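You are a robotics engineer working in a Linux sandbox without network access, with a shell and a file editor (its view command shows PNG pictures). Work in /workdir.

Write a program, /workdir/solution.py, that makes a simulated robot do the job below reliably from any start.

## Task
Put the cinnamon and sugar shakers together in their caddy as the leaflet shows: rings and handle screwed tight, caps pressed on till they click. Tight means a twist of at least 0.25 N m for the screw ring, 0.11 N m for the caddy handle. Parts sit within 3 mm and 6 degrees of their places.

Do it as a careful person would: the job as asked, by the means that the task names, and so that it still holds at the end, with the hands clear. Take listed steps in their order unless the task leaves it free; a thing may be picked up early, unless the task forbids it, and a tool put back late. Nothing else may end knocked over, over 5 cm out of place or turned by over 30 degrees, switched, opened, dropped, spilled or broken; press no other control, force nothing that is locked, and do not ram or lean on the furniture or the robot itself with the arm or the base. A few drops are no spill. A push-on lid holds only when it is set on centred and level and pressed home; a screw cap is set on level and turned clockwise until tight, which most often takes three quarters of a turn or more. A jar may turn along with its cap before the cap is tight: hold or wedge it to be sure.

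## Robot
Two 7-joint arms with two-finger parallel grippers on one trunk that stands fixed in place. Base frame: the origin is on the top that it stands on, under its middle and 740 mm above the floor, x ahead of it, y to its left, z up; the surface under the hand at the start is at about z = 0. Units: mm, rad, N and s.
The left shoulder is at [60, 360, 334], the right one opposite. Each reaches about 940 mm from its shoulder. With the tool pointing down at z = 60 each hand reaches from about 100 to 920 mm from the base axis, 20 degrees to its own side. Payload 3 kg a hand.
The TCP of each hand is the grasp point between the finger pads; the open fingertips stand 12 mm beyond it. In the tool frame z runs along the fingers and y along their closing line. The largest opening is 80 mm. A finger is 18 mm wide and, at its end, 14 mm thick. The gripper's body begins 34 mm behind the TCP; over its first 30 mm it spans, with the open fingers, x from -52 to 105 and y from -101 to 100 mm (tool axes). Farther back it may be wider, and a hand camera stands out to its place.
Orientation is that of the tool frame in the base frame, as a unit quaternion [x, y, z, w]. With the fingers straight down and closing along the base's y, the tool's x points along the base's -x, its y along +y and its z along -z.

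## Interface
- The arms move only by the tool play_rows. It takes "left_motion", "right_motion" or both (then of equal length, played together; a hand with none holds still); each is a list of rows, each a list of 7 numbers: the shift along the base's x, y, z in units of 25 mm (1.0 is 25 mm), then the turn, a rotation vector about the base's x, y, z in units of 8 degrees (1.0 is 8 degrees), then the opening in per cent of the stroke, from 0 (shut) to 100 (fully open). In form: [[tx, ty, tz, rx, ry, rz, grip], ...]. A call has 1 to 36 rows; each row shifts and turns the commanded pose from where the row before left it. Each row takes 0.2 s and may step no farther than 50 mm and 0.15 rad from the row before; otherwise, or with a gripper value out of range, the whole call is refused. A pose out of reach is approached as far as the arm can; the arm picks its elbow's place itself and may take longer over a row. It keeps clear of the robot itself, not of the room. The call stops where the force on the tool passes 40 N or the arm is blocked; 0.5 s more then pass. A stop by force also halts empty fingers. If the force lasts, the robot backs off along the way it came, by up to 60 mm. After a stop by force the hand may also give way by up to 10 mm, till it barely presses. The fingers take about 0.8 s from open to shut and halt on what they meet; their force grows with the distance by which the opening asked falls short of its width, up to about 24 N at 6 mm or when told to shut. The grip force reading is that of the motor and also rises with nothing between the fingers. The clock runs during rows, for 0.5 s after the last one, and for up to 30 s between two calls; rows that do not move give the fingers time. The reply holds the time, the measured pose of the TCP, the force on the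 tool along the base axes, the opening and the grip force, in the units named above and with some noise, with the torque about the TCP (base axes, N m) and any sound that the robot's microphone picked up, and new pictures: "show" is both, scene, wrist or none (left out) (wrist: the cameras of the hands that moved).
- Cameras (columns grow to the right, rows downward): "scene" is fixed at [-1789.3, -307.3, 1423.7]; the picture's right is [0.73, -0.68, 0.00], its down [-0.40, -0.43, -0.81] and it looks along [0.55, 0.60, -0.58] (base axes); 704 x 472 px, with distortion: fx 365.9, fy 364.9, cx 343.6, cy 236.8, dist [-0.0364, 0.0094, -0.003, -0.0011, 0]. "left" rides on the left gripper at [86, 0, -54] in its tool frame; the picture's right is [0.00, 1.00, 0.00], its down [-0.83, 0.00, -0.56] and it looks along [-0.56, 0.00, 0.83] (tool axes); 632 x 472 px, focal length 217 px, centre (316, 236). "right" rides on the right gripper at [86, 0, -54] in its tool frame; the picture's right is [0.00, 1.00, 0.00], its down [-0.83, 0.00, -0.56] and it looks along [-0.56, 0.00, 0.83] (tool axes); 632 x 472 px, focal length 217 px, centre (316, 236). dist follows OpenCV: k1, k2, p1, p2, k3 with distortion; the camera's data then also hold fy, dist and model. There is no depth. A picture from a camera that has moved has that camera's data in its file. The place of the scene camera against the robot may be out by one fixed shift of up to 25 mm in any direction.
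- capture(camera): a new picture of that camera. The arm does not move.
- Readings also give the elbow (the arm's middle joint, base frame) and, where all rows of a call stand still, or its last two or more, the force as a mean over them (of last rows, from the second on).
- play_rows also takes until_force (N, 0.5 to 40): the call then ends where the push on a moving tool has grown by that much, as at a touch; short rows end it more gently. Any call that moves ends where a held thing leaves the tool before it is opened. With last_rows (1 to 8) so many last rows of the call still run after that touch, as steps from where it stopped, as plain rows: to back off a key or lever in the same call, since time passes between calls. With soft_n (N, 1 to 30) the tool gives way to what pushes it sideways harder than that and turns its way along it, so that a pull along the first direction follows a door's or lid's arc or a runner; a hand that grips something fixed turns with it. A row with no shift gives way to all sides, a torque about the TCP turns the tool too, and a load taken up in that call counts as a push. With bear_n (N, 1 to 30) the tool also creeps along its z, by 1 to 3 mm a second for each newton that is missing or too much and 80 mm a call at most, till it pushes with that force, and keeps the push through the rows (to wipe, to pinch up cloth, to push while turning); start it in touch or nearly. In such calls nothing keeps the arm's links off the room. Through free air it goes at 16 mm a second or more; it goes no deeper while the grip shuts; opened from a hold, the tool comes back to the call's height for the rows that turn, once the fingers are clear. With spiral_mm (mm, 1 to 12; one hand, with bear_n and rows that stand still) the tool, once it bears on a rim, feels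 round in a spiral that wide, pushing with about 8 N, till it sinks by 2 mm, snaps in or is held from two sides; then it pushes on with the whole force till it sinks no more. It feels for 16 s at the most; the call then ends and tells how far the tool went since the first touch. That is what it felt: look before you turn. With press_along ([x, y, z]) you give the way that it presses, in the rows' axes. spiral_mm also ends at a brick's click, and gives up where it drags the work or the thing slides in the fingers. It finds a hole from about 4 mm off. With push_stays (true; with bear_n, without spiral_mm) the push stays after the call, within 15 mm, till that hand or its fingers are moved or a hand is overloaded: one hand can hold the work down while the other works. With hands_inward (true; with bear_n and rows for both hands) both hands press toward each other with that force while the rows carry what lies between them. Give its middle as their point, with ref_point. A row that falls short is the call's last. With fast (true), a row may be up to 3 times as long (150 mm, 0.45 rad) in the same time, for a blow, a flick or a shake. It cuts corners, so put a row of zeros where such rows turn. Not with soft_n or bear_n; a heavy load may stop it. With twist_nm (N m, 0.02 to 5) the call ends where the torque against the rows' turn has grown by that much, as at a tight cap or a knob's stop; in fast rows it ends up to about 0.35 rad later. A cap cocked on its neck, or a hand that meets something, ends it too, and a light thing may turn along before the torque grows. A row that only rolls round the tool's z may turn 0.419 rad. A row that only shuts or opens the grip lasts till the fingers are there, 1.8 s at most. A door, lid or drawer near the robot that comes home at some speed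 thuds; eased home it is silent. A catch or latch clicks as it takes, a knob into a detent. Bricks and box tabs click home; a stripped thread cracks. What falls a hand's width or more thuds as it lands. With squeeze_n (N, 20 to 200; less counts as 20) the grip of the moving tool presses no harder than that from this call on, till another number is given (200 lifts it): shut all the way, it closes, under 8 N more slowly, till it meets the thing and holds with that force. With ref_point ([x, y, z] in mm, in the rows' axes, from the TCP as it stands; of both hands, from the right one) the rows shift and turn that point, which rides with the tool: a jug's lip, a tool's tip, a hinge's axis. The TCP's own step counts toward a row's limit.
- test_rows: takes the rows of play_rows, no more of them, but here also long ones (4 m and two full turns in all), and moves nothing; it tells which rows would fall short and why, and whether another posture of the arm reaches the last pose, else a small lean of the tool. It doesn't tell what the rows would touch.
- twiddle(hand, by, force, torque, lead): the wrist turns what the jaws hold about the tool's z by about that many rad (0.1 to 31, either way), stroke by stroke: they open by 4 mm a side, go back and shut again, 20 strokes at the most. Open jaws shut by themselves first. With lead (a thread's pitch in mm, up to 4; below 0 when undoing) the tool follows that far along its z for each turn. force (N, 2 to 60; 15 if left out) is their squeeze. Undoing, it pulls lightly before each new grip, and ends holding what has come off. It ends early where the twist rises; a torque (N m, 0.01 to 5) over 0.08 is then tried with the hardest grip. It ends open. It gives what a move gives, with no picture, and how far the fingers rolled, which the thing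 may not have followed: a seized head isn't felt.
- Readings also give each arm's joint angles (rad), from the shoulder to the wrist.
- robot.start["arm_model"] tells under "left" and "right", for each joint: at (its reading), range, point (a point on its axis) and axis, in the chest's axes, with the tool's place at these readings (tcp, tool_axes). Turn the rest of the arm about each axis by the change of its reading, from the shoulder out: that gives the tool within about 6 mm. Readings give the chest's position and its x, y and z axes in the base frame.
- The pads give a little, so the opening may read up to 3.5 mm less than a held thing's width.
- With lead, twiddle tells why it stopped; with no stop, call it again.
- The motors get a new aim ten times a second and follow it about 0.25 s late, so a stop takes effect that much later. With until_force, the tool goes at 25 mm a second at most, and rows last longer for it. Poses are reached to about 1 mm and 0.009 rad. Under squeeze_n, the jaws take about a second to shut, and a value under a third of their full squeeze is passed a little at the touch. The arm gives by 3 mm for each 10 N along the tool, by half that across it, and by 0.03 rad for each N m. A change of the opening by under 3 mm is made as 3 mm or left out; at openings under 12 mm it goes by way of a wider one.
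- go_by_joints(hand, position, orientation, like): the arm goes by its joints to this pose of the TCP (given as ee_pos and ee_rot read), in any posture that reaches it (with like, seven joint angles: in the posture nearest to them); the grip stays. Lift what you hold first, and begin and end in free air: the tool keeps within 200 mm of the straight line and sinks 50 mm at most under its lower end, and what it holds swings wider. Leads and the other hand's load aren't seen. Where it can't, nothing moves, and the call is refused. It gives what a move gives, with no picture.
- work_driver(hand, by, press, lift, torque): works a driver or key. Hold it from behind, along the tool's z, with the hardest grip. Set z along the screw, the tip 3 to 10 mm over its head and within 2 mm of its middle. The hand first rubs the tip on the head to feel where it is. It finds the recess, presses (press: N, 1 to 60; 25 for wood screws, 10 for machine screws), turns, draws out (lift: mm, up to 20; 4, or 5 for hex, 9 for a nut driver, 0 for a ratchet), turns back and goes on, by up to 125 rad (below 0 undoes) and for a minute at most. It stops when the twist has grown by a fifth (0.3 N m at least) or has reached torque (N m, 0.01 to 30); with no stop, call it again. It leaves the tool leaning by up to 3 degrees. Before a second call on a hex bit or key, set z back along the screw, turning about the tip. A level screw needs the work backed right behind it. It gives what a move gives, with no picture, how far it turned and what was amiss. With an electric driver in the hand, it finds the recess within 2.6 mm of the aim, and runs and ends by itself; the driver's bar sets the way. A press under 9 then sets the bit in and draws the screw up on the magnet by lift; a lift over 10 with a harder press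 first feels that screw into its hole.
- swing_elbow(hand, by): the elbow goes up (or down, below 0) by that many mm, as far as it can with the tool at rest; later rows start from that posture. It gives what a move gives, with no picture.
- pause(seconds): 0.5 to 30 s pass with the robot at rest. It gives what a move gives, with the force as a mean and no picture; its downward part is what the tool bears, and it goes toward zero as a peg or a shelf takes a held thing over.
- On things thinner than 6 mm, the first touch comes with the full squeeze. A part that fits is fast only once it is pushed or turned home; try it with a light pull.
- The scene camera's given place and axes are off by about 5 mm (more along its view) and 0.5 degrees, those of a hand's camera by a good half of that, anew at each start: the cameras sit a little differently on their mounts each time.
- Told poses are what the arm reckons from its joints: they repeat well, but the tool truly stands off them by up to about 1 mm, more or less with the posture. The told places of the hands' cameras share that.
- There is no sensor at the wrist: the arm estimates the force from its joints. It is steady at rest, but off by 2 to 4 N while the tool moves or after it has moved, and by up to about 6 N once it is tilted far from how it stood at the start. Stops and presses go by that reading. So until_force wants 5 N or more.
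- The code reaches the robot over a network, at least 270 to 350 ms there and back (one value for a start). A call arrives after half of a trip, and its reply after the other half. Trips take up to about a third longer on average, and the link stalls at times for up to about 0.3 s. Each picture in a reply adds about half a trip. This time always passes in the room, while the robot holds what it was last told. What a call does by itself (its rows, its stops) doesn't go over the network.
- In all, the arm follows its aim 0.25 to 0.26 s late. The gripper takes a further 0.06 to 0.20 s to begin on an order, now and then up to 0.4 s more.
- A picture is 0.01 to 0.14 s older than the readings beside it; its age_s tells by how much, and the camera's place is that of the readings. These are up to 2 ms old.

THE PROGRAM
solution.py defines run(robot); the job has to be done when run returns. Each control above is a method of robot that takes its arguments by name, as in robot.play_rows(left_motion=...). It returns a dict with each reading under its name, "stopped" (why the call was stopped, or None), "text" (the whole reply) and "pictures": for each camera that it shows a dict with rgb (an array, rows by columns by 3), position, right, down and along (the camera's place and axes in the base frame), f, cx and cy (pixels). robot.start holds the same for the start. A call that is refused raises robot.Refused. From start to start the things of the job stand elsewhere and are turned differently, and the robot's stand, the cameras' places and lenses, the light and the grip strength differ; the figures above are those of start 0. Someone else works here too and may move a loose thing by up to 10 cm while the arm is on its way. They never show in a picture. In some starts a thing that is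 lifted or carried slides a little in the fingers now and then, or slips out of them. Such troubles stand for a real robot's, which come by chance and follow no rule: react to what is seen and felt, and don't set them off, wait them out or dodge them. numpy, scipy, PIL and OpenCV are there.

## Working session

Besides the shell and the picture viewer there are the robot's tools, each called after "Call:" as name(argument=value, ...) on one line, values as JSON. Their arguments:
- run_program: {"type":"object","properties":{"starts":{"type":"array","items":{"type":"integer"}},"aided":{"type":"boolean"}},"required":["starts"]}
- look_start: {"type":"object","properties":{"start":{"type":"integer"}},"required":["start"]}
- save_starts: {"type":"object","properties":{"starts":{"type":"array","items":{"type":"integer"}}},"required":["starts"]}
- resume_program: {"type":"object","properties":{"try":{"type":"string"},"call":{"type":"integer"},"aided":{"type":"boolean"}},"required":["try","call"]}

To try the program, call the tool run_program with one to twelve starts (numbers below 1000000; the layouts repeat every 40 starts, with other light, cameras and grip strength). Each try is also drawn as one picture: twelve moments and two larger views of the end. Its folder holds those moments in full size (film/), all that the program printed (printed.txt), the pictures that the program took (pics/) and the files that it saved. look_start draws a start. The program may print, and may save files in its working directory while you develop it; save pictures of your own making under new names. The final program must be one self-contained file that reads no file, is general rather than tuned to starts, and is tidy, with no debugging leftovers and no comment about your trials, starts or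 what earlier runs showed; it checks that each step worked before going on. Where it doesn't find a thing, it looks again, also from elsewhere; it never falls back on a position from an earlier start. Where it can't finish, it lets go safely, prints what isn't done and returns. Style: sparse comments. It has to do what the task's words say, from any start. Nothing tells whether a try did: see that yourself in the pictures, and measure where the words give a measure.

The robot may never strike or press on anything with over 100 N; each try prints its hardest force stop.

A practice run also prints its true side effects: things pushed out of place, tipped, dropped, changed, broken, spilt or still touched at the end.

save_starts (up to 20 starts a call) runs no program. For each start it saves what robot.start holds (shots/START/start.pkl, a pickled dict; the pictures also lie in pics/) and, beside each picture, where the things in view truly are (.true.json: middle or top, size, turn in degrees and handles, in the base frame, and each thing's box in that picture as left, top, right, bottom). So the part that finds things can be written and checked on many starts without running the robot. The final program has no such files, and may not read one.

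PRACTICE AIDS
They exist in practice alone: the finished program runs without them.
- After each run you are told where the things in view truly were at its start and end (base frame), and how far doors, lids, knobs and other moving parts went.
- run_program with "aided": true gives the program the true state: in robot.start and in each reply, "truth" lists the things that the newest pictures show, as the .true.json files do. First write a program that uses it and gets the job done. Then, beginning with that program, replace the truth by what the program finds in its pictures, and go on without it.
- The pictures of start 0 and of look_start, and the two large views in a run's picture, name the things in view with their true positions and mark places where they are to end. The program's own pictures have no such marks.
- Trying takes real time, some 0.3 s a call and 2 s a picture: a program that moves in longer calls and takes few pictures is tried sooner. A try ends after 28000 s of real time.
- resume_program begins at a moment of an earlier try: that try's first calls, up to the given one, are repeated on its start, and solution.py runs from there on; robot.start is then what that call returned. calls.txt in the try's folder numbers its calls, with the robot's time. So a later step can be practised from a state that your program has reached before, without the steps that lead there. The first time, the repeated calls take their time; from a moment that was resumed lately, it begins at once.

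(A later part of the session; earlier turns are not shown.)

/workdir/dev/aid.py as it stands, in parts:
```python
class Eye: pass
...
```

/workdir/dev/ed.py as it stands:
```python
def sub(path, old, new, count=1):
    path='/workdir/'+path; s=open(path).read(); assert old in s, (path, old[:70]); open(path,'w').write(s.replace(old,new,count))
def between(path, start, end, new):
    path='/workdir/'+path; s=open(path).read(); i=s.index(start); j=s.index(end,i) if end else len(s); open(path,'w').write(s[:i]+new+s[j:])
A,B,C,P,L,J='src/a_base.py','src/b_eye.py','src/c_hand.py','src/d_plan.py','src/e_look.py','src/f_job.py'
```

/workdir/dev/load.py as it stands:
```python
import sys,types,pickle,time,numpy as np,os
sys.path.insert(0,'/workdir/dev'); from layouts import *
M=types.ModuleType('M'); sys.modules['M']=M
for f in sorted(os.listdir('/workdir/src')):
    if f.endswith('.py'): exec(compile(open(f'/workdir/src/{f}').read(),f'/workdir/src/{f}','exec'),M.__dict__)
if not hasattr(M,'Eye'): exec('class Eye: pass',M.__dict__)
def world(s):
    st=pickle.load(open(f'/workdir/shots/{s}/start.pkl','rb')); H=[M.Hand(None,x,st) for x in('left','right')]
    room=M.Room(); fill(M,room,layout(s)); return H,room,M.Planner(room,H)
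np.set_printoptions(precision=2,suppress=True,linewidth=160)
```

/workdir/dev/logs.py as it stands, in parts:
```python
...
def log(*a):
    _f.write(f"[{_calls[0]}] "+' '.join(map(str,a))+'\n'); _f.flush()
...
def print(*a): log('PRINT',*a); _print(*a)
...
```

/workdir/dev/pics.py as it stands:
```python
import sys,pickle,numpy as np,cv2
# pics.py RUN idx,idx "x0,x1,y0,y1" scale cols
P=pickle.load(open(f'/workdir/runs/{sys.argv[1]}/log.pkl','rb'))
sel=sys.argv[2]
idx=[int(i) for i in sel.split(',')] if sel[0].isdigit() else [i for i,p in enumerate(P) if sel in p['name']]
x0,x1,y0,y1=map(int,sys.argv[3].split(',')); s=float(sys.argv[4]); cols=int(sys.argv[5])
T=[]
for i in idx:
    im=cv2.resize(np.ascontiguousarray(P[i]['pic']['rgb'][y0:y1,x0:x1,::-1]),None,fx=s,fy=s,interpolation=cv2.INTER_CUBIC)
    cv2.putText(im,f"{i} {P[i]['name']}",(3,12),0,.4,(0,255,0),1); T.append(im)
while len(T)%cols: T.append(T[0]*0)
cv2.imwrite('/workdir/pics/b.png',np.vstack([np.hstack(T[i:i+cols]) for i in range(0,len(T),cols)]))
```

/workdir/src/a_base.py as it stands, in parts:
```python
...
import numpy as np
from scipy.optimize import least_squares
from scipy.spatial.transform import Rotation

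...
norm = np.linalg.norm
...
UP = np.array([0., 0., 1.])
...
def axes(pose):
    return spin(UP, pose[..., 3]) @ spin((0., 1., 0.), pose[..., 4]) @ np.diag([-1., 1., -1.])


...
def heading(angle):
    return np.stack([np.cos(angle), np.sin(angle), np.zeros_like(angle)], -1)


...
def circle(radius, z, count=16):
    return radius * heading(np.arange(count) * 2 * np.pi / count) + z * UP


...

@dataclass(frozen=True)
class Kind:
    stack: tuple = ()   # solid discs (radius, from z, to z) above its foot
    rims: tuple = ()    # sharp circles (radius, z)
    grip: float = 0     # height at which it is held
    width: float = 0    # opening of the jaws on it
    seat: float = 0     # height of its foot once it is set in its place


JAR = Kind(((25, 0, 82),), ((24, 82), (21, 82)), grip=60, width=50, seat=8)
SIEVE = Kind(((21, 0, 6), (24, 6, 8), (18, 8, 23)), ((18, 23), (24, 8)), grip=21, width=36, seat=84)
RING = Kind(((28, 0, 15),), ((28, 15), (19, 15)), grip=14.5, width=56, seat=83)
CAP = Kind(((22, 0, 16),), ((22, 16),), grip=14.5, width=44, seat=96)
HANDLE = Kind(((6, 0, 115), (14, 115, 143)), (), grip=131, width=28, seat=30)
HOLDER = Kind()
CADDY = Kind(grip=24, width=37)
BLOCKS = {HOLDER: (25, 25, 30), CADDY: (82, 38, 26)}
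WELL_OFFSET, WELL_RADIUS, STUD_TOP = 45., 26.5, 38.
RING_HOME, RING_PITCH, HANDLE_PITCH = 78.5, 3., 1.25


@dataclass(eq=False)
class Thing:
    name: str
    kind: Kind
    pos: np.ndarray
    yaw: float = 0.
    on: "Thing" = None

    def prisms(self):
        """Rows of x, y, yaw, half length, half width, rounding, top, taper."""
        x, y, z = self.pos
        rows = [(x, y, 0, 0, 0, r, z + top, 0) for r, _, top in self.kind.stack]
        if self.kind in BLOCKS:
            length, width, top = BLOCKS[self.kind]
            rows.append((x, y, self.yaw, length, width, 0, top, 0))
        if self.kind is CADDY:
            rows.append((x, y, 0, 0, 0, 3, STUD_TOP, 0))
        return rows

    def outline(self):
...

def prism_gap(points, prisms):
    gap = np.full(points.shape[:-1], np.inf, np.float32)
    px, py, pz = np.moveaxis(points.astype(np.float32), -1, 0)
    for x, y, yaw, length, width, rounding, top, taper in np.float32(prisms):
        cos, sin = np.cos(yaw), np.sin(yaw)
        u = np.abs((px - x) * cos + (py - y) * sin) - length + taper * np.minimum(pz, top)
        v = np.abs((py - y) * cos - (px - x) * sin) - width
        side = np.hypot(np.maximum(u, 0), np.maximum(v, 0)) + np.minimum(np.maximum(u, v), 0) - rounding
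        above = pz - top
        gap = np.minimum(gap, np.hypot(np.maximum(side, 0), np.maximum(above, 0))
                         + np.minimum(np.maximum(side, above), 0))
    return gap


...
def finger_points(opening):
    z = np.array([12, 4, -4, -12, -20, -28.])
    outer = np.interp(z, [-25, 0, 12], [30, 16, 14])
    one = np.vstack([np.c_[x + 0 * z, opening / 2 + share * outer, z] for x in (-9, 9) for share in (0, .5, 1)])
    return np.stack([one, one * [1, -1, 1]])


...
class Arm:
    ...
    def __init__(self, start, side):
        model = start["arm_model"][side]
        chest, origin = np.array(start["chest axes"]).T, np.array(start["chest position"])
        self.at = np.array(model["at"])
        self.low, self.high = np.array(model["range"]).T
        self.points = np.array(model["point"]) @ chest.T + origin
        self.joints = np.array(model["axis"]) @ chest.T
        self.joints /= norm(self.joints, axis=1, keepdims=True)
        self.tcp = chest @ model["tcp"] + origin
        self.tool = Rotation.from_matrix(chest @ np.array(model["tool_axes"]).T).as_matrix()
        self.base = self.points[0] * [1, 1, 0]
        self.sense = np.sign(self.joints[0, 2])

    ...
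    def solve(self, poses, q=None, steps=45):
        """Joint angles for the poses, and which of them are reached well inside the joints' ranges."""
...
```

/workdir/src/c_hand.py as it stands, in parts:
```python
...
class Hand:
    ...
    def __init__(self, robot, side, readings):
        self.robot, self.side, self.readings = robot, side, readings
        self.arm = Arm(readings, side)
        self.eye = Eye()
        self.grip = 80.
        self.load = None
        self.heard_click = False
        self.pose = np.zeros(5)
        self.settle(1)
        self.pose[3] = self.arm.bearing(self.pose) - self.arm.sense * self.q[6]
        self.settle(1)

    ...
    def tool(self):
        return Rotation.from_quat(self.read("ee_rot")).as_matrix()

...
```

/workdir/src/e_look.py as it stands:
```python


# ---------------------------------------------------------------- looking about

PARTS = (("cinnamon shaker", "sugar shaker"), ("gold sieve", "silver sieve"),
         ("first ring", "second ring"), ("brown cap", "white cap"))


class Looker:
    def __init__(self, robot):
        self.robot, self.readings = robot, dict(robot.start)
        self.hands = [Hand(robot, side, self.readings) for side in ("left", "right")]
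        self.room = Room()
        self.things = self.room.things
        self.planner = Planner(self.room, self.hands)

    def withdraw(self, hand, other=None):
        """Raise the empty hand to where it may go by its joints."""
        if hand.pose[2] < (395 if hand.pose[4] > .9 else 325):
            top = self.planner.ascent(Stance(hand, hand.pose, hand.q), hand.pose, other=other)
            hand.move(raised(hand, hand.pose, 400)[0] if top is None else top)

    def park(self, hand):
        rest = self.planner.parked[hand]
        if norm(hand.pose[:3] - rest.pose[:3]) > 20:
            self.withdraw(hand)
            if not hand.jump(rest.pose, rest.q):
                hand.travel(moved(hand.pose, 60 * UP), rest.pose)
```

View /workdir/pics/b.png

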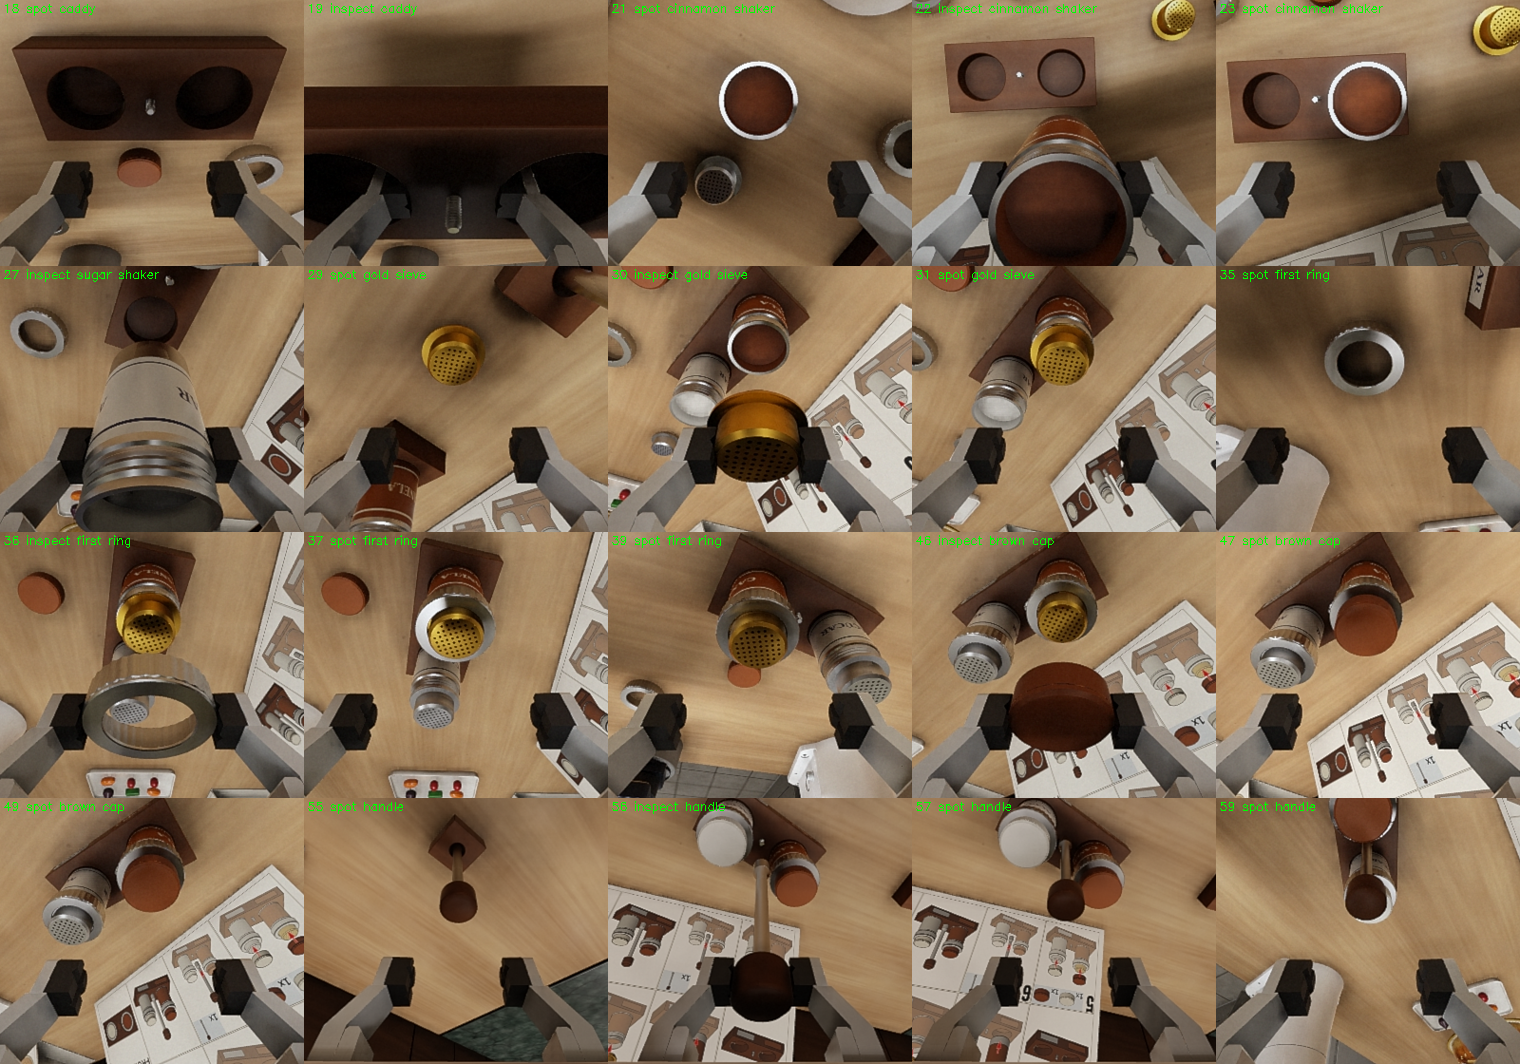

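```bash
cd /workdir && cat > src/b_eye.py <<'E'


# ---------------------------------------------------------------- seeing

def lookup(field, pixels):
    flat = np.float32(pixels).reshape(-1, pixels.shape[-2], 2)
    values = cv2.remap(field, flat, None, cv2.INTER_LINEAR, borderMode=cv2.BORDER_CONSTANT)
    return values.reshape(pixels.shape[:-1] + field.shape[2:])


def slopes(image):
    return [cv2.Scharr(image, cv2.CV_32F, *order, scale=1 / 32) for order in ((1, 0), (0, 1))]


def edge_field(gx, gy):
    """The cosine and sine of twice each edge's direction, fading where the edge is faint."""
    xx, xy, yy = (gx * gx).sum(2), (gx * gy).sum(2), (gy * gy).sum(2)
    return np.dstack([xx - yy, 2 * xy]) / (xx + yy + FAINT_EDGE ** 2)[..., None]


def doubled(normals):
    return np.stack([normals[..., 0] ** 2 - normals[..., 1] ** 2, 2 * normals[..., 0] * normals[..., 1]], -1)


FAINT_EDGE = .06


class View:
    """A picture of a hand's camera, with its mount's error taken out."""

    def __init__(self, picture, hand):
        self.hand = hand
        self.told = np.array(picture["position"], float)
        self.axes = np.array([picture[axis] for axis in ("right", "down", "along")], float)
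        self.focus, self.centre = picture["f"], np.array([picture["cx"], picture["cy"]]) - .5
        self.image = cv2.GaussianBlur(np.log(np.float32(picture["rgb"]) + 14), (0, 0), .6)
        self.slopes = slopes(self.image)
        self.field = edge_field(*self.slopes)
        self.clear = np.zeros(self.image.shape[:2], np.uint8)
        self.clear[3:-3, 3:-3] = 1
        palm = np.mgrid[-30:24:2j, -110:110:2j, -34:-33].reshape(3, -1).T
        self.clear[int(self.project(hand.tcp + palm @ hand.tool.T)[:, 1].min()) - 3:] = 0
        for finger in finger_points(hand.opening):
            self.blank(hand.tcp + finger @ hand.tool.T)

    def blank(self, points):
        hull = cv2.convexHull(np.int32(self.project(points).round()))
        cv2.fillConvexPoly(self.clear, hull, 0)
        cv2.polylines(self.clear, [hull], True, 0, 9)

    @property
    def position(self):
        return self.told + self.hand.mount[:3] @ self.axes

    def project(self, points):
        local = (points - self.position) @ self.axes.T
        local = local + np.cross(local, self.hand.mount[3:])
        return self.centre + self.focus * local[..., :2] / np.maximum(local[..., 2:], 1.)

    def shows(self, points):
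        return lookup(self.clear, self.project(points)) > 0

    def trace(self, thing, others):
        """The thing's edges that show here: points in its own frame, and their normals in the picture."""
        points, tangents = thing.edges(self.position)
        world = thing.pos + points @ thing.frame.T
        keep = self.shows(world)
        for other in {thing, *others}:
            if keep.any():
                keep[keep] = ~other.hides(world[keep], self.position)
        along = self.project(world + tangents @ thing.frame.T)[keep] - self.project(world)[keep]
        return points[keep], along[:, ::-1] * [1, -1] / np.maximum(norm(along, axis=1, keepdims=True), 1e-6)

    def agreement(self, points, normals):
        """How well the picture's edges run through each of the points, from -1 to 1."""
        return (lookup(self.field, self.project(points)) * doubled(normals)).sum(-1)

    def match(self, points, normals, reach):
        """Where along each normal the nearest good edge lies, and how good it is."""
        offsets = np.arange(-reach - .5, reach + .6, .5)
        pixels = self.project(points)[:, None] + offsets[:, None] * normals[:, None]
        gx, gy = (lookup(slope, pixels) for slope in self.slopes)
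        nx, ny = normals.T[..., None, None]
        across, along = norm(gx * nx + gy * ny, axis=-1), norm(gy * nx - gx * ny, axis=-1)
        before, middle, after = across[:, :-2], across[:, 1:-1], across[:, 2:]
        worth = ((across ** 2 - along ** 2) / (across ** 2 + along ** 2 + FAINT_EDGE ** 2))[:, 1:-1]
        worth = np.maximum(worth, 0) * (middle >= before) * (middle > after)
        best = np.arange(len(points)), (worth * np.exp(-(offsets[1:-1] / reach) ** 2)).argmax(1)
        fine = (after - before)[best] / np.maximum((2 * middle - before - after)[best], 1e-6) / 4
        return (pixels[:, 1:-1][best] * normals).sum(1) + np.clip(fine, -.25, .25), worth[best]


def adjust(views, things, others, place, start, spread, reaches=(2.5, 1.5, 1.5)):
    """Fit the things' edges to the views by the numbers that place() applies; returns them."""
    values = start = np.array(start, float)
    for reach in reaches:
        place(values)
        pairs = []
        for view in views:
            for thing in things:
                points, normals = view.trace(thing, others)
                if len(points) > 5:
                    target, worth = view.match(thing.pos + points @ thing.frame.T, normals, reach)
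                    pairs.append((view, thing, points, normals, target, worth))
        if not pairs:
            break

        def misses(trial):
            place(trial)
            return np.concatenate([(view.project(thing.pos + points @ thing.frame.T) * normals).sum(1) - target
                                   for view, thing, points, normals, target, _ in pairs])

        miss, worth = misses(values), np.concatenate([pair[-1] for pair in pairs])
        jacobian = np.stack([(misses(values + step) - miss) / .01 for step in .01 * np.diag(spread)], 1)
        change = np.zeros(len(values))
        for _ in range(6):
            weight = worth / (1 + ((miss + jacobian @ change) / (.3 * reach)) ** 2) / 3
            change = -np.linalg.solve(jacobian.T * weight @ jacobian + np.eye(len(values)),
                                      jacobian.T * weight @ miss + (values - start) / spread)
        values = values + change * spread
    place(values)
    return values


def likeness(view, thing, others):
    """How well the view bears the thing out, and on how many points."""
    points, normals = view.trace(thing, others)
    if len(points) < 8:
        return 0., 0
    world = thing.pos + points @ thing.frame.T
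    target, worth = view.match(world, normals, 1.5)
    return np.mean(worth * np.exp(-((view.project(world) * normals).sum(1) - target) ** 2 / 2)), len(points)
E
cd dev && python3 - <<'E'
from ed import *
between(A,'@dataclass(frozen=True)','def prism_gap','''@dataclass(frozen=True)
class Kind:
    stack: tuple = ()   # solid discs (radius, from z, to z) above its foot
    block: tuple = ()   # half length, half width and height, if it is a block
    rims: tuple = ()    # sharp circles (radius, z, x)
    grip: float = 0     # height at which it is held
    width: float = 0    # opening of the jaws on it
    seat: float = 0     # height of its foot once it is set in its place


WELL_OFFSET, WELL_RADIUS, STUD_TOP = 45., 26.5, 38.
RING_HOME, RING_PITCH, HANDLE_PITCH = 78.5, 3., 1.25
JAR = Kind(((25, 0, 82),), rims=((24, 82, 0), (21, 82, 0)), grip=60, width=50, seat=8)
SIEVE = Kind(((21, 0, 6), (24, 6, 8), (18, 8, 23)), rims=((18, 23, 0), (24, 8, 0)), grip=21, width=36, seat=84)
RING = Kind(((28, 0, 15),), rims=((28, 15, 0), (19, 15, 0)), grip=14.5, width=56, seat=83)
CAP = Kind(((22, 0, 16),), rims=((22, 16, 0),), grip=14.5, width=44, seat=96)
HANDLE = Kind(((6, 0, 115), (14, 115, 143)), grip=131, width=28, seat=30)
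HOLDER = Kind(block=(25, 25, 30))
CADDY = Kind(block=(82, 38, 26), rims=((WELL_RADIUS, 26, -WELL_OFFSET), (WELL_RADIUS, 26, WELL_OFFSET)),
             grip=24, width=37)


@lru_cache
def sharp_edges(kind):
    """Points on the rims and corners, and the tangents there."""
    points, tangents = [np.empty((0, 3))], [np.empty((0, 3))]
    for radius, z, x in kind.rims:
        points.append(circle(radius, z, 48) + [x, 0, 0])
        tangents.append(np.roll(circle(1, 0, 48), -12, axis=0))
    if kind.block:
        corners = np.array([[-1, -1, 1], [1, -1, 1], [1, 1, 1], [-1, 1, 1]]) * kind.block
        for corner, following in zip(corners, np.roll(corners, 1, axis=0)):
            for end in (following, corner * [1, 1, 0]):
                length = norm(end - corner)
                points.append(np.linspace(corner, end, int(length / 4))[1:-1])
                tangents.append(0 * points[-1] + (end - corner) / length)
    return np.vstack(points), np.vstack(tangents)


@dataclass(eq=False)
class Thing:
    name: str
    kind: Kind
    pos: np.ndarray
    yaw: float = 0.
    on: "Thing" = None
    lean: np.ndarray = None

    @property
    def frame(self):
        cos, sin = np.cos(self.yaw), np.sin(self.yaw)
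        upright = np.array([[cos, -sin, 0], [sin, cos, 0], [0, 0, 1]])
        return upright if self.lean is None else self.lean @ upright

    def prisms(self):
        """Rows of x, y, yaw, half length, half width, rounding, top, taper."""
        x, y, z = self.pos
        rows = [(x, y, 0, 0, 0, r, z + top, 0) for r, _, top in self.kind.stack]
        if self.kind.block:
            rows.append((x, y, self.yaw, *self.kind.block[:2], 0, self.kind.block[2], 0))
        if self.kind is CADDY:
            rows.append((x, y, 0, 0, 0, 3, STUD_TOP, 0))
        return rows

    def outline(self):
        """Points on its skin, from its foot, in the base's axes."""
        if self.kind.block:
            return np.mgrid[-1:1:13j, -1:1:7j, 0:1:2j].reshape(3, -1).T * self.kind.block @ self.frame.T
        return np.vstack([circle(r, z, 12) for r, *levels in self.kind.stack for z in levels]) @ self.frame.T

    def edges(self, eye):
        """Points and tangents of its sharp edges and of its contours as seen from the eye, in its own frame."""
        points, tangents = ([part] for part in sharp_edges(self.kind))
        x, y, _ = (eye - self.pos) @ self.frame
        for radius, low, high in self.kind.stack:
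            if np.hypot(x, y) > 1.5 * radius:
                for side in np.array([-1, 1]) * np.arccos(radius / np.hypot(x, y)):
                    points.append(radius * heading(np.arctan2(y, x) + side) + np.outer(np.arange(low + 3, high - 2, 4), UP))
                    tangents.append(0 * points[-1] + UP)
        return np.vstack(points), np.vstack(tangents)

    def hides(self, points, eye):
        """Which of the points it hides from the eye."""
        start, ray = (points - self.pos) @ self.frame, (eye - points) @ self.frame + 1e-9
        hidden = np.zeros(len(points), bool)
        for radius, low, high in self.kind.stack:
            enter, leave = np.sort((np.array([[low + .3], [high - .3]]) - start[:, 2]) / ray[:, 2], axis=0).clip(0, 1)
            nearest = np.clip(-(start * ray)[:, :2].sum(1) / (ray ** 2)[:, :2].sum(1), enter, leave)
            hidden |= (leave > enter) & (norm((start + nearest[:, None] * ray)[:, :2], axis=1) < radius - .3)
        if self.kind.block:
            high = np.array(self.kind.block) - .3
            enter, leave = np.sort([(high * [-1, -1, 0] - start) / ray, (high - start) / ray], axis=0).clip(0, 1)
            hidden |= leave.min(1) > enter.max(1)
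        return hidden

    def rests_on(self, other):
        return self.on is not None and (self.on is other or self.on.rests_on(other))


''')
sub(A,"from scipy.optimize import least_squares\n","")
sub(C,"        self.eye = Eye()\n","        self.mount = np.zeros(6)\n")
sub('dev/load.py',"if not hasattr(M,'Eye'): exec('class Eye: pass',M.__dict__)\n","")
E
cat > vis.py <<'E'
from load import *
import cv2,glob
from types import SimpleNamespace as NS
KIND={'shaker caddy':M.CADDY,'handle holder':M.HOLDER,'caddy handle':M.HANDLE}
def kind_of(n): return KIND.get(n) or ({'shaker':M.JAR,'sieve':M.SIEVE,'ring':M.RING,'cap':M.CAP}.get(n.split()[-1]))
def true_things(truth):
    out=[]
    for t in truth:
        k=kind_of(t['name'])
        if k: out.append(M.Thing(t['name'],k,np.array([*t['centre'][:2],t['foot_top_z'][0]],float),np.radians(t['yaw']))); out[-1].tilt=t['tilt']
    return out
class Run:
    def __init__(s,name):
        s.name=name; s.P=pickle.load(open(f'/workdir/runs/{name}/log.pkl','rb')); s.hands={h:NS(side=h,mount=np.zeros(6)) for h in('left','right')}
        s.ns=next((i for i,p in enumerate(s.P) if not(p['name'][:1].isdigit() or p['name'][:3] in('cal','sur'))),len(s.P))
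        T={}
        for p in s.P[:s.ns]:
            for t in p['truth']: T.setdefault((t['name'],tuple(t['centre'])),t)
        s.truth=list(T.values())
    def view(s,i):
        p=s.P[i]; h=s.hands[p['hand']]; h.tcp,h.tool=p['pose'][:2]; h.opening=p['opening']
        v=M.View(p['pic'],h); v.rgb=p['pic']['rgb']; v.tcp,v.tool=h.tcp,h.tool; return v
    def survey(s): return [s.view(i) for i in range(s.ns)]
def draw(v,things,others=None,crop=(0,632,0,472),sc=1):
    x0,x1,y0,y1=crop
    im=np.ascontiguousarray(v.rgb[:,:,::-1]).copy(); im[v.clear==0,0]=200
    im=cv2.resize(im[y0:y1,x0:x1],None,fx=sc,fy=sc,interpolation=cv2.INTER_CUBIC)
    for t in things:
        p,n=v.trace(t,things if others is None else others)
        if len(p):
          for u in v.project(t.pos+p@t.frame.T): cv2.circle(im,tuple(np.int32((u-[x0,y0]+.5)*sc)),0 if sc<2 else 1,(0,255,0),-1)
    return im
def show(ims,cols):
    ims=list(ims)
    while len(ims)%cols: ims.append(ims[0]*0)
    cv2.imwrite('/workdir/pics/b.png',np.vstack([np.hstack(ims[i:i+cols]) for i in range(0,len(ims),cols)]))
def true_cal(R,views=None):
    V=views or R.survey(); T=true_things(R.truth); H=list(R.hands.values())
    def place(x): H[0].mount=x[:6]; H[1].mount=x[6:]
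    return M.adjust(V,T,T,place,np.zeros(12),np.tile([3,3,4,.006,.006,.006],2),(6,4,3,2,1.5,1.5))
RUNS=['023_start0','023_start1','025_start2','027_start3','027_start17','027_start5','027_start6']
E
cat > t4.py <<'E'
from vis import *
for n in RUNS:
    R=Run(n); t0=time.process_time(); x=true_cal(R); print(n,(x*np.tile([1,1,1,57.3,57.3,57.3],2)).round(2),round(time.process_time()-t0,1))
R=Run('027_start3'); true_cal(R)
show([draw(R.view(i),true_things(R.P[i]['truth']),crop=(136,496,130,430),sc=1.4) for i in (10,21,29,35,49,55)],3)
E
python3 t4.py
```

```text
023_start0 [-1.56  2.43 -1.34  0.19 -0.12  0.08  1.11 -0.41  0.08  0.33 -0.17 -0.12] 1.9
023_start1 [ 0.58 -0.26  0.36  0.13  0.51  0.05  1.11  3.99 -2.46  0.08 -0.   -0.06] 1.6
025_start2 [ 0.22 -1.27 -5.46  0.01 -0.06  0.26  1.54 -1.76  2.04 -0.08  0.18  0.  ] 1.8
027_start3 [ 1.14  2.19  6.56  0.14  0.2   0.11 -1.11  0.13 -4.91  0.25  0.26 -0.22] 1.6
027_start17 [ 2.7   0.2   2.2  -0.1  -0.01 -0.25  0.26 -1.69 -3.27  0.02 -0.26 -0.05] 1.6
027_start5 [ 1.05  1.68 -5.52  0.43  0.09 -0.02 -1.6   1.24 -1.67  0.48 -0.17 -0.11] 1.7
027_start6 [-4.29  0.15 -2.48 -0.36  0.22  0.11  2.52 -2.34  1.41 -0.32 -0.19  0.14] 1.6
```

View /workdir/pics/b.png

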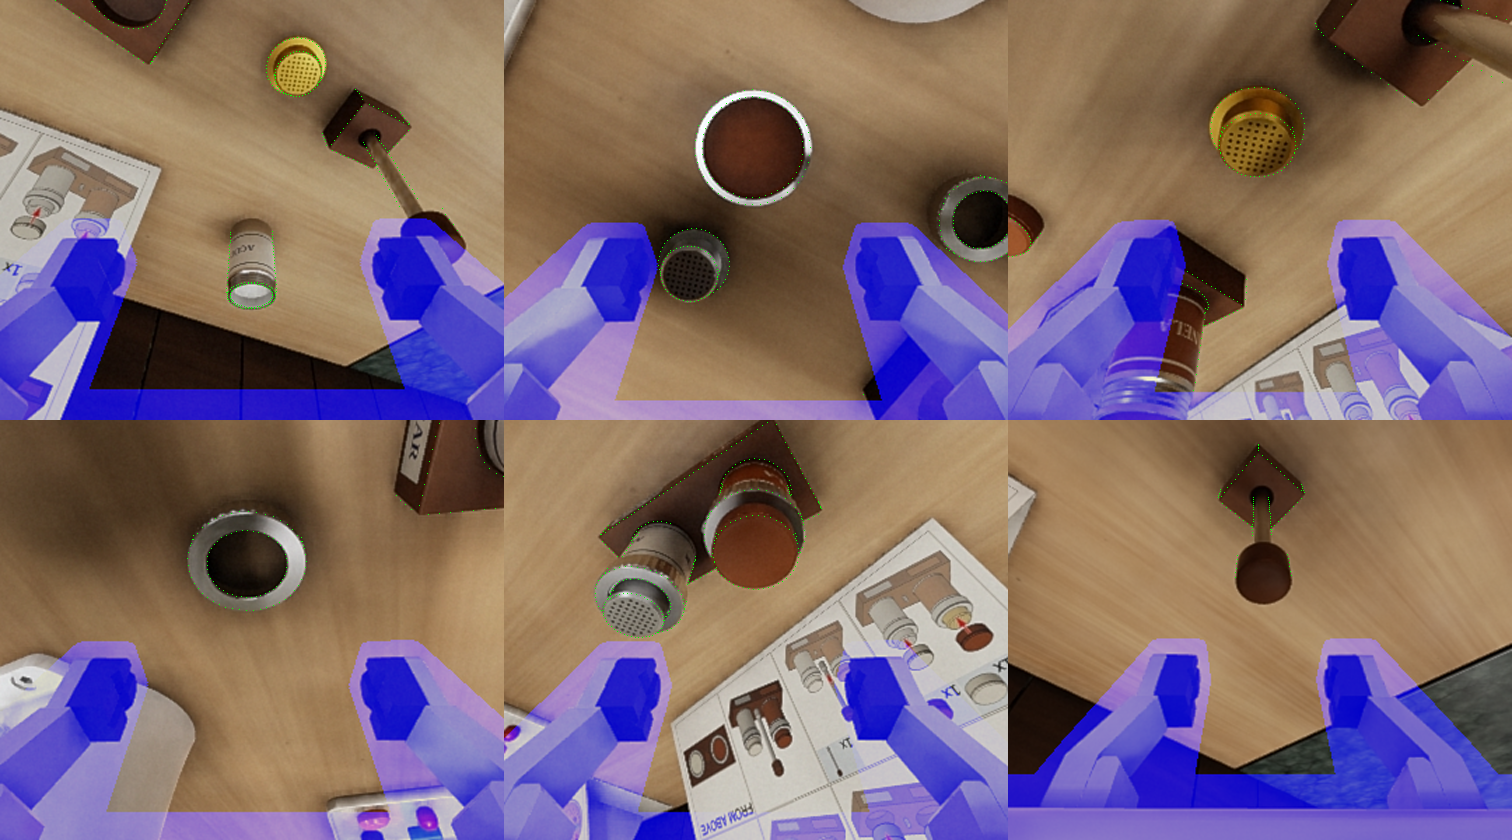

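```bash
cd /workdir/dev && cat > t5.py <<'E'
from vis import *
acc={}
K={'JAR':M.JAR,'SIEVE':M.SIEVE,'RING':M.RING,'CAP':M.CAP,'HANDLE':M.HANDLE,'HOLDER':M.HOLDER}
for n in RUNS[2:]:
    R=Run(n); true_cal(R)
    for i,p in enumerate(R.P):
        if i<10 or p['load']: continue
        v=R.view(i); T=true_things(p['truth'])
        for t in T:
            if t.kind is M.CADDY or t.tilt or M.norm(t.pos+[0,0,t.kind.grip]-v.position)>290 or (t.pos[2]>6 and t.kind is not M.HANDLE): continue
            if M.likeness(v,t,T)[1]<20: continue
            z0=t.pos[2]
            M.adjust([v],[t],T,lambda x:setattr(t,'pos',np.r_[x,z0]),t.pos[:2],np.array([1.,1.]))
            nm=[k for k in K if K[k] is t.kind][0]; top=30 if nm=='HOLDER' else t.kind.stack[-1][2]
            zs=np.arange(-3,top+5,.5); rs=np.arange(2,32,.25); a=np.arange(48)*2*np.pi/48
            pts=t.pos+rs[None,:,None,None]*M.heading(a)+zs[:,None,None,None]*M.UP
            uv=v.project(pts); tg=v.project(pts+.5*M.heading(a+np.pi/2))-uv; nn=tg[...,::-1]*[1,-1]/M.norm(tg,axis=-1,keepdims=True)
            gx,gy=(M.lookup(s,uv) for s in v.slopes); ac=M.norm(gx*nn[...,:1]+gy*nn[...,1:],axis=-1); al=M.norm(gy*nn[...,:1]-gx*nn[...,1:],axis=-1)
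            ok=M.lookup(v.clear,uv)>0
            s=(np.sqrt(ac)-np.sqrt(al))*ok
            A=acc.setdefault(nm,[0,0,0]); A[0]=A[0]+s.sum(-1); A[1]=A[1]+ok.sum(-1); A[2]+=1
from scipy.ndimage import maximum_filter
ims=[]
for nm,(s,c,k) in acc.items():
    s=s/np.maximum(c,1); pk=np.argwhere((s==maximum_filter(s,(7,7)))&(s>.3*s.max()))
    print(nm,k,[(float(2+j*.25),float(-3+i*.5),round(float(s[i,j]),2)) for i,j in sorted(pk.tolist(),key=lambda p:-s[p[0],p[1]])[:7]])
    im=np.zeros((310,125),np.uint8); im[-len(s):,:120]=np.uint8(np.clip(s/s.max(),0,1)*255)[::-1]; ims.append(cv2.resize(im,None,fx=2,fy=2))
show(ims,6)
E
python3 t5.py
```

```text
Traceback (most recent call last):
  File "/workdir/dev/t5.py", line 18, in <module>
    gx,gy=(M.lookup(s,uv) for s in v.slopes); ac=M.norm(gx*nn[...,:1]+gy*nn[...,1:],axis=-1); al=M.norm(gy*nn[...,:1]-gx*nn[...,1:],axis=-1)
    ^^^^^
  File "/workdir/dev/t5.py", line 18, in <genexpr>
    gx,gy=(M.lookup(s,uv) for s in v.slopes); ac=M.norm(gx*nn[...,:1]+gy*nn[...,1:],axis=-1); al=M.norm(gy*nn[...,:1]-gx*nn[...,1:],axis=-1)
           ~~~~~~~~^^^^^^
  File "/workdir/src/b_eye.py", line 7, in lookup
    values = cv2.remap(field, flat, None, cv2.INTER_LINEAR, borderMode=cv2.BORDER_CONSTANT)
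cv2.error: OpenCV(4.12.0) /io/opencv/modules/imgproc/src/imgwarp.cpp:1713: error: (-215:Assertion failed) dst.cols < SHRT_MAX && dst.rows < SHRT_MAX && src.cols < SHRT_MAX && src.rows < SHRT_MAX in function 'remap'
```

```bash
cd /workdir && python3 dev/pics.py 027_start17 handle 216,416,130,410 2 4 && python3 -c "
import pickle
P=pickle.load(open('runs/027_start17/log.pkl','rb'))
print([(t['name'],t['size']) for t in P[4]['truth']][:12])"
```

```text
[('shaker caddy', [164.0, 76.0, 38.0]), ('cinnamon shaker', [50.0, 50.0, 82.0]), ('gold sieve', [48.0, 48.0, 23.0]), ('sugar shaker', [50.0, 50.0, 82.0]), ('silver sieve', [48.0, 48.0, 23.0]), ('screw ring', [56.0, 56.0, 15.0]), ('brown cap', [44.0, 44.0, 16.0]), ('screw ring', [56.0, 56.0, 15.0]), ('white cap', [44.0, 44.0, 16.0]), ('caddy handle', [28.0, 28.0, 143.0]), ('leaflet', [420.0, 193.0, 265.0]), ('leaflet', [420.0, 193.0, 265.0])]
```

View /workdir/pics/b.png

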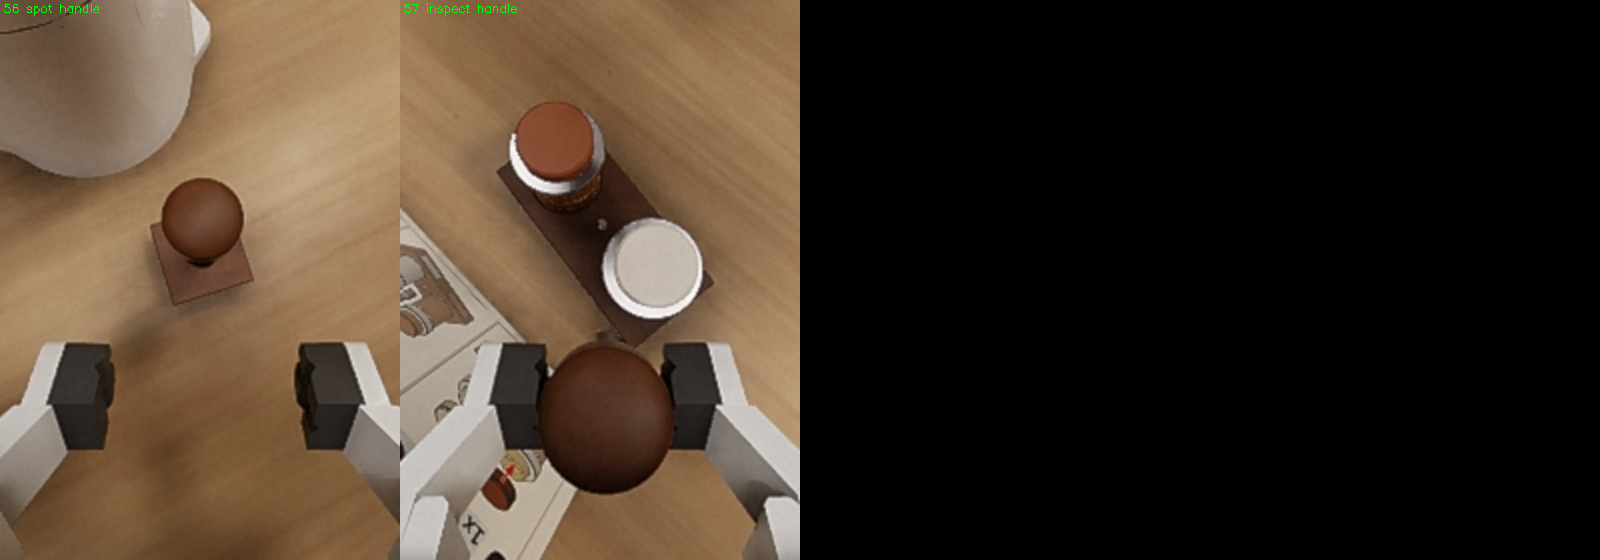

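```bash
cd /workdir/dev && python3 - <<'E'
from ed import *
sub(B,'''    flat = np.float32(pixels).reshape(-1, pixels.shape[-2], 2)
    values = cv2.remap(field, flat, None, cv2.INTER_LINEAR, borderMode=cv2.BORDER_CONSTANT)
    return values.reshape(pixels.shape[:-1] + field.shape[2:])
''','''    """The field's values at the pixels, and zero outside it."""
    count = pixels.size // 2
    block = np.zeros((count // 512 + 1, 512, 2), np.float32)
    block.reshape(-1, 2)[:count] = pixels.reshape(-1, 2)
    values = cv2.remap(field, block, None, cv2.INTER_LINEAR, borderMode=cv2.BORDER_CONSTANT)
    return values.reshape(-1, *field.shape[2:])[:count].reshape(pixels.shape[:-1] + field.shape[2:])
''')
E
python3 t5.py
```

```text
JAR 48 [(21.25, 82.5, 0.5), (24.0, 82.5, 0.39), (25.25, 66.5, 0.23), (25.5, 69.5, 0.22), (23.0, 69.5, 0.21), (25.25, 74.0, 0.21), (25.0, 62.0, 0.19)]
RING 58 [(19.5, 14.5, 0.61), (27.75, 15.5, 0.41), (27.25, -0.5, 0.19)]
CAP 86 [(22.0, 16.0, 0.43), (22.25, 2.5, 0.25)]
SIEVE 56 [(24.0, 8.5, 0.33), (16.5, 24.5, 0.33), (18.5, 22.0, 0.32), (18.5, 9.0, 0.24), (21.0, 18.5, 0.15)]
HANDLE 20 [(13.75, 141.0, 0.37), (9.75, 26.0, 0.36), (13.5, 124.0, 0.31), (25.25, 26.0, 0.11)]
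HOLDER 13 [(10.0, 30.5, 0.47)]
```

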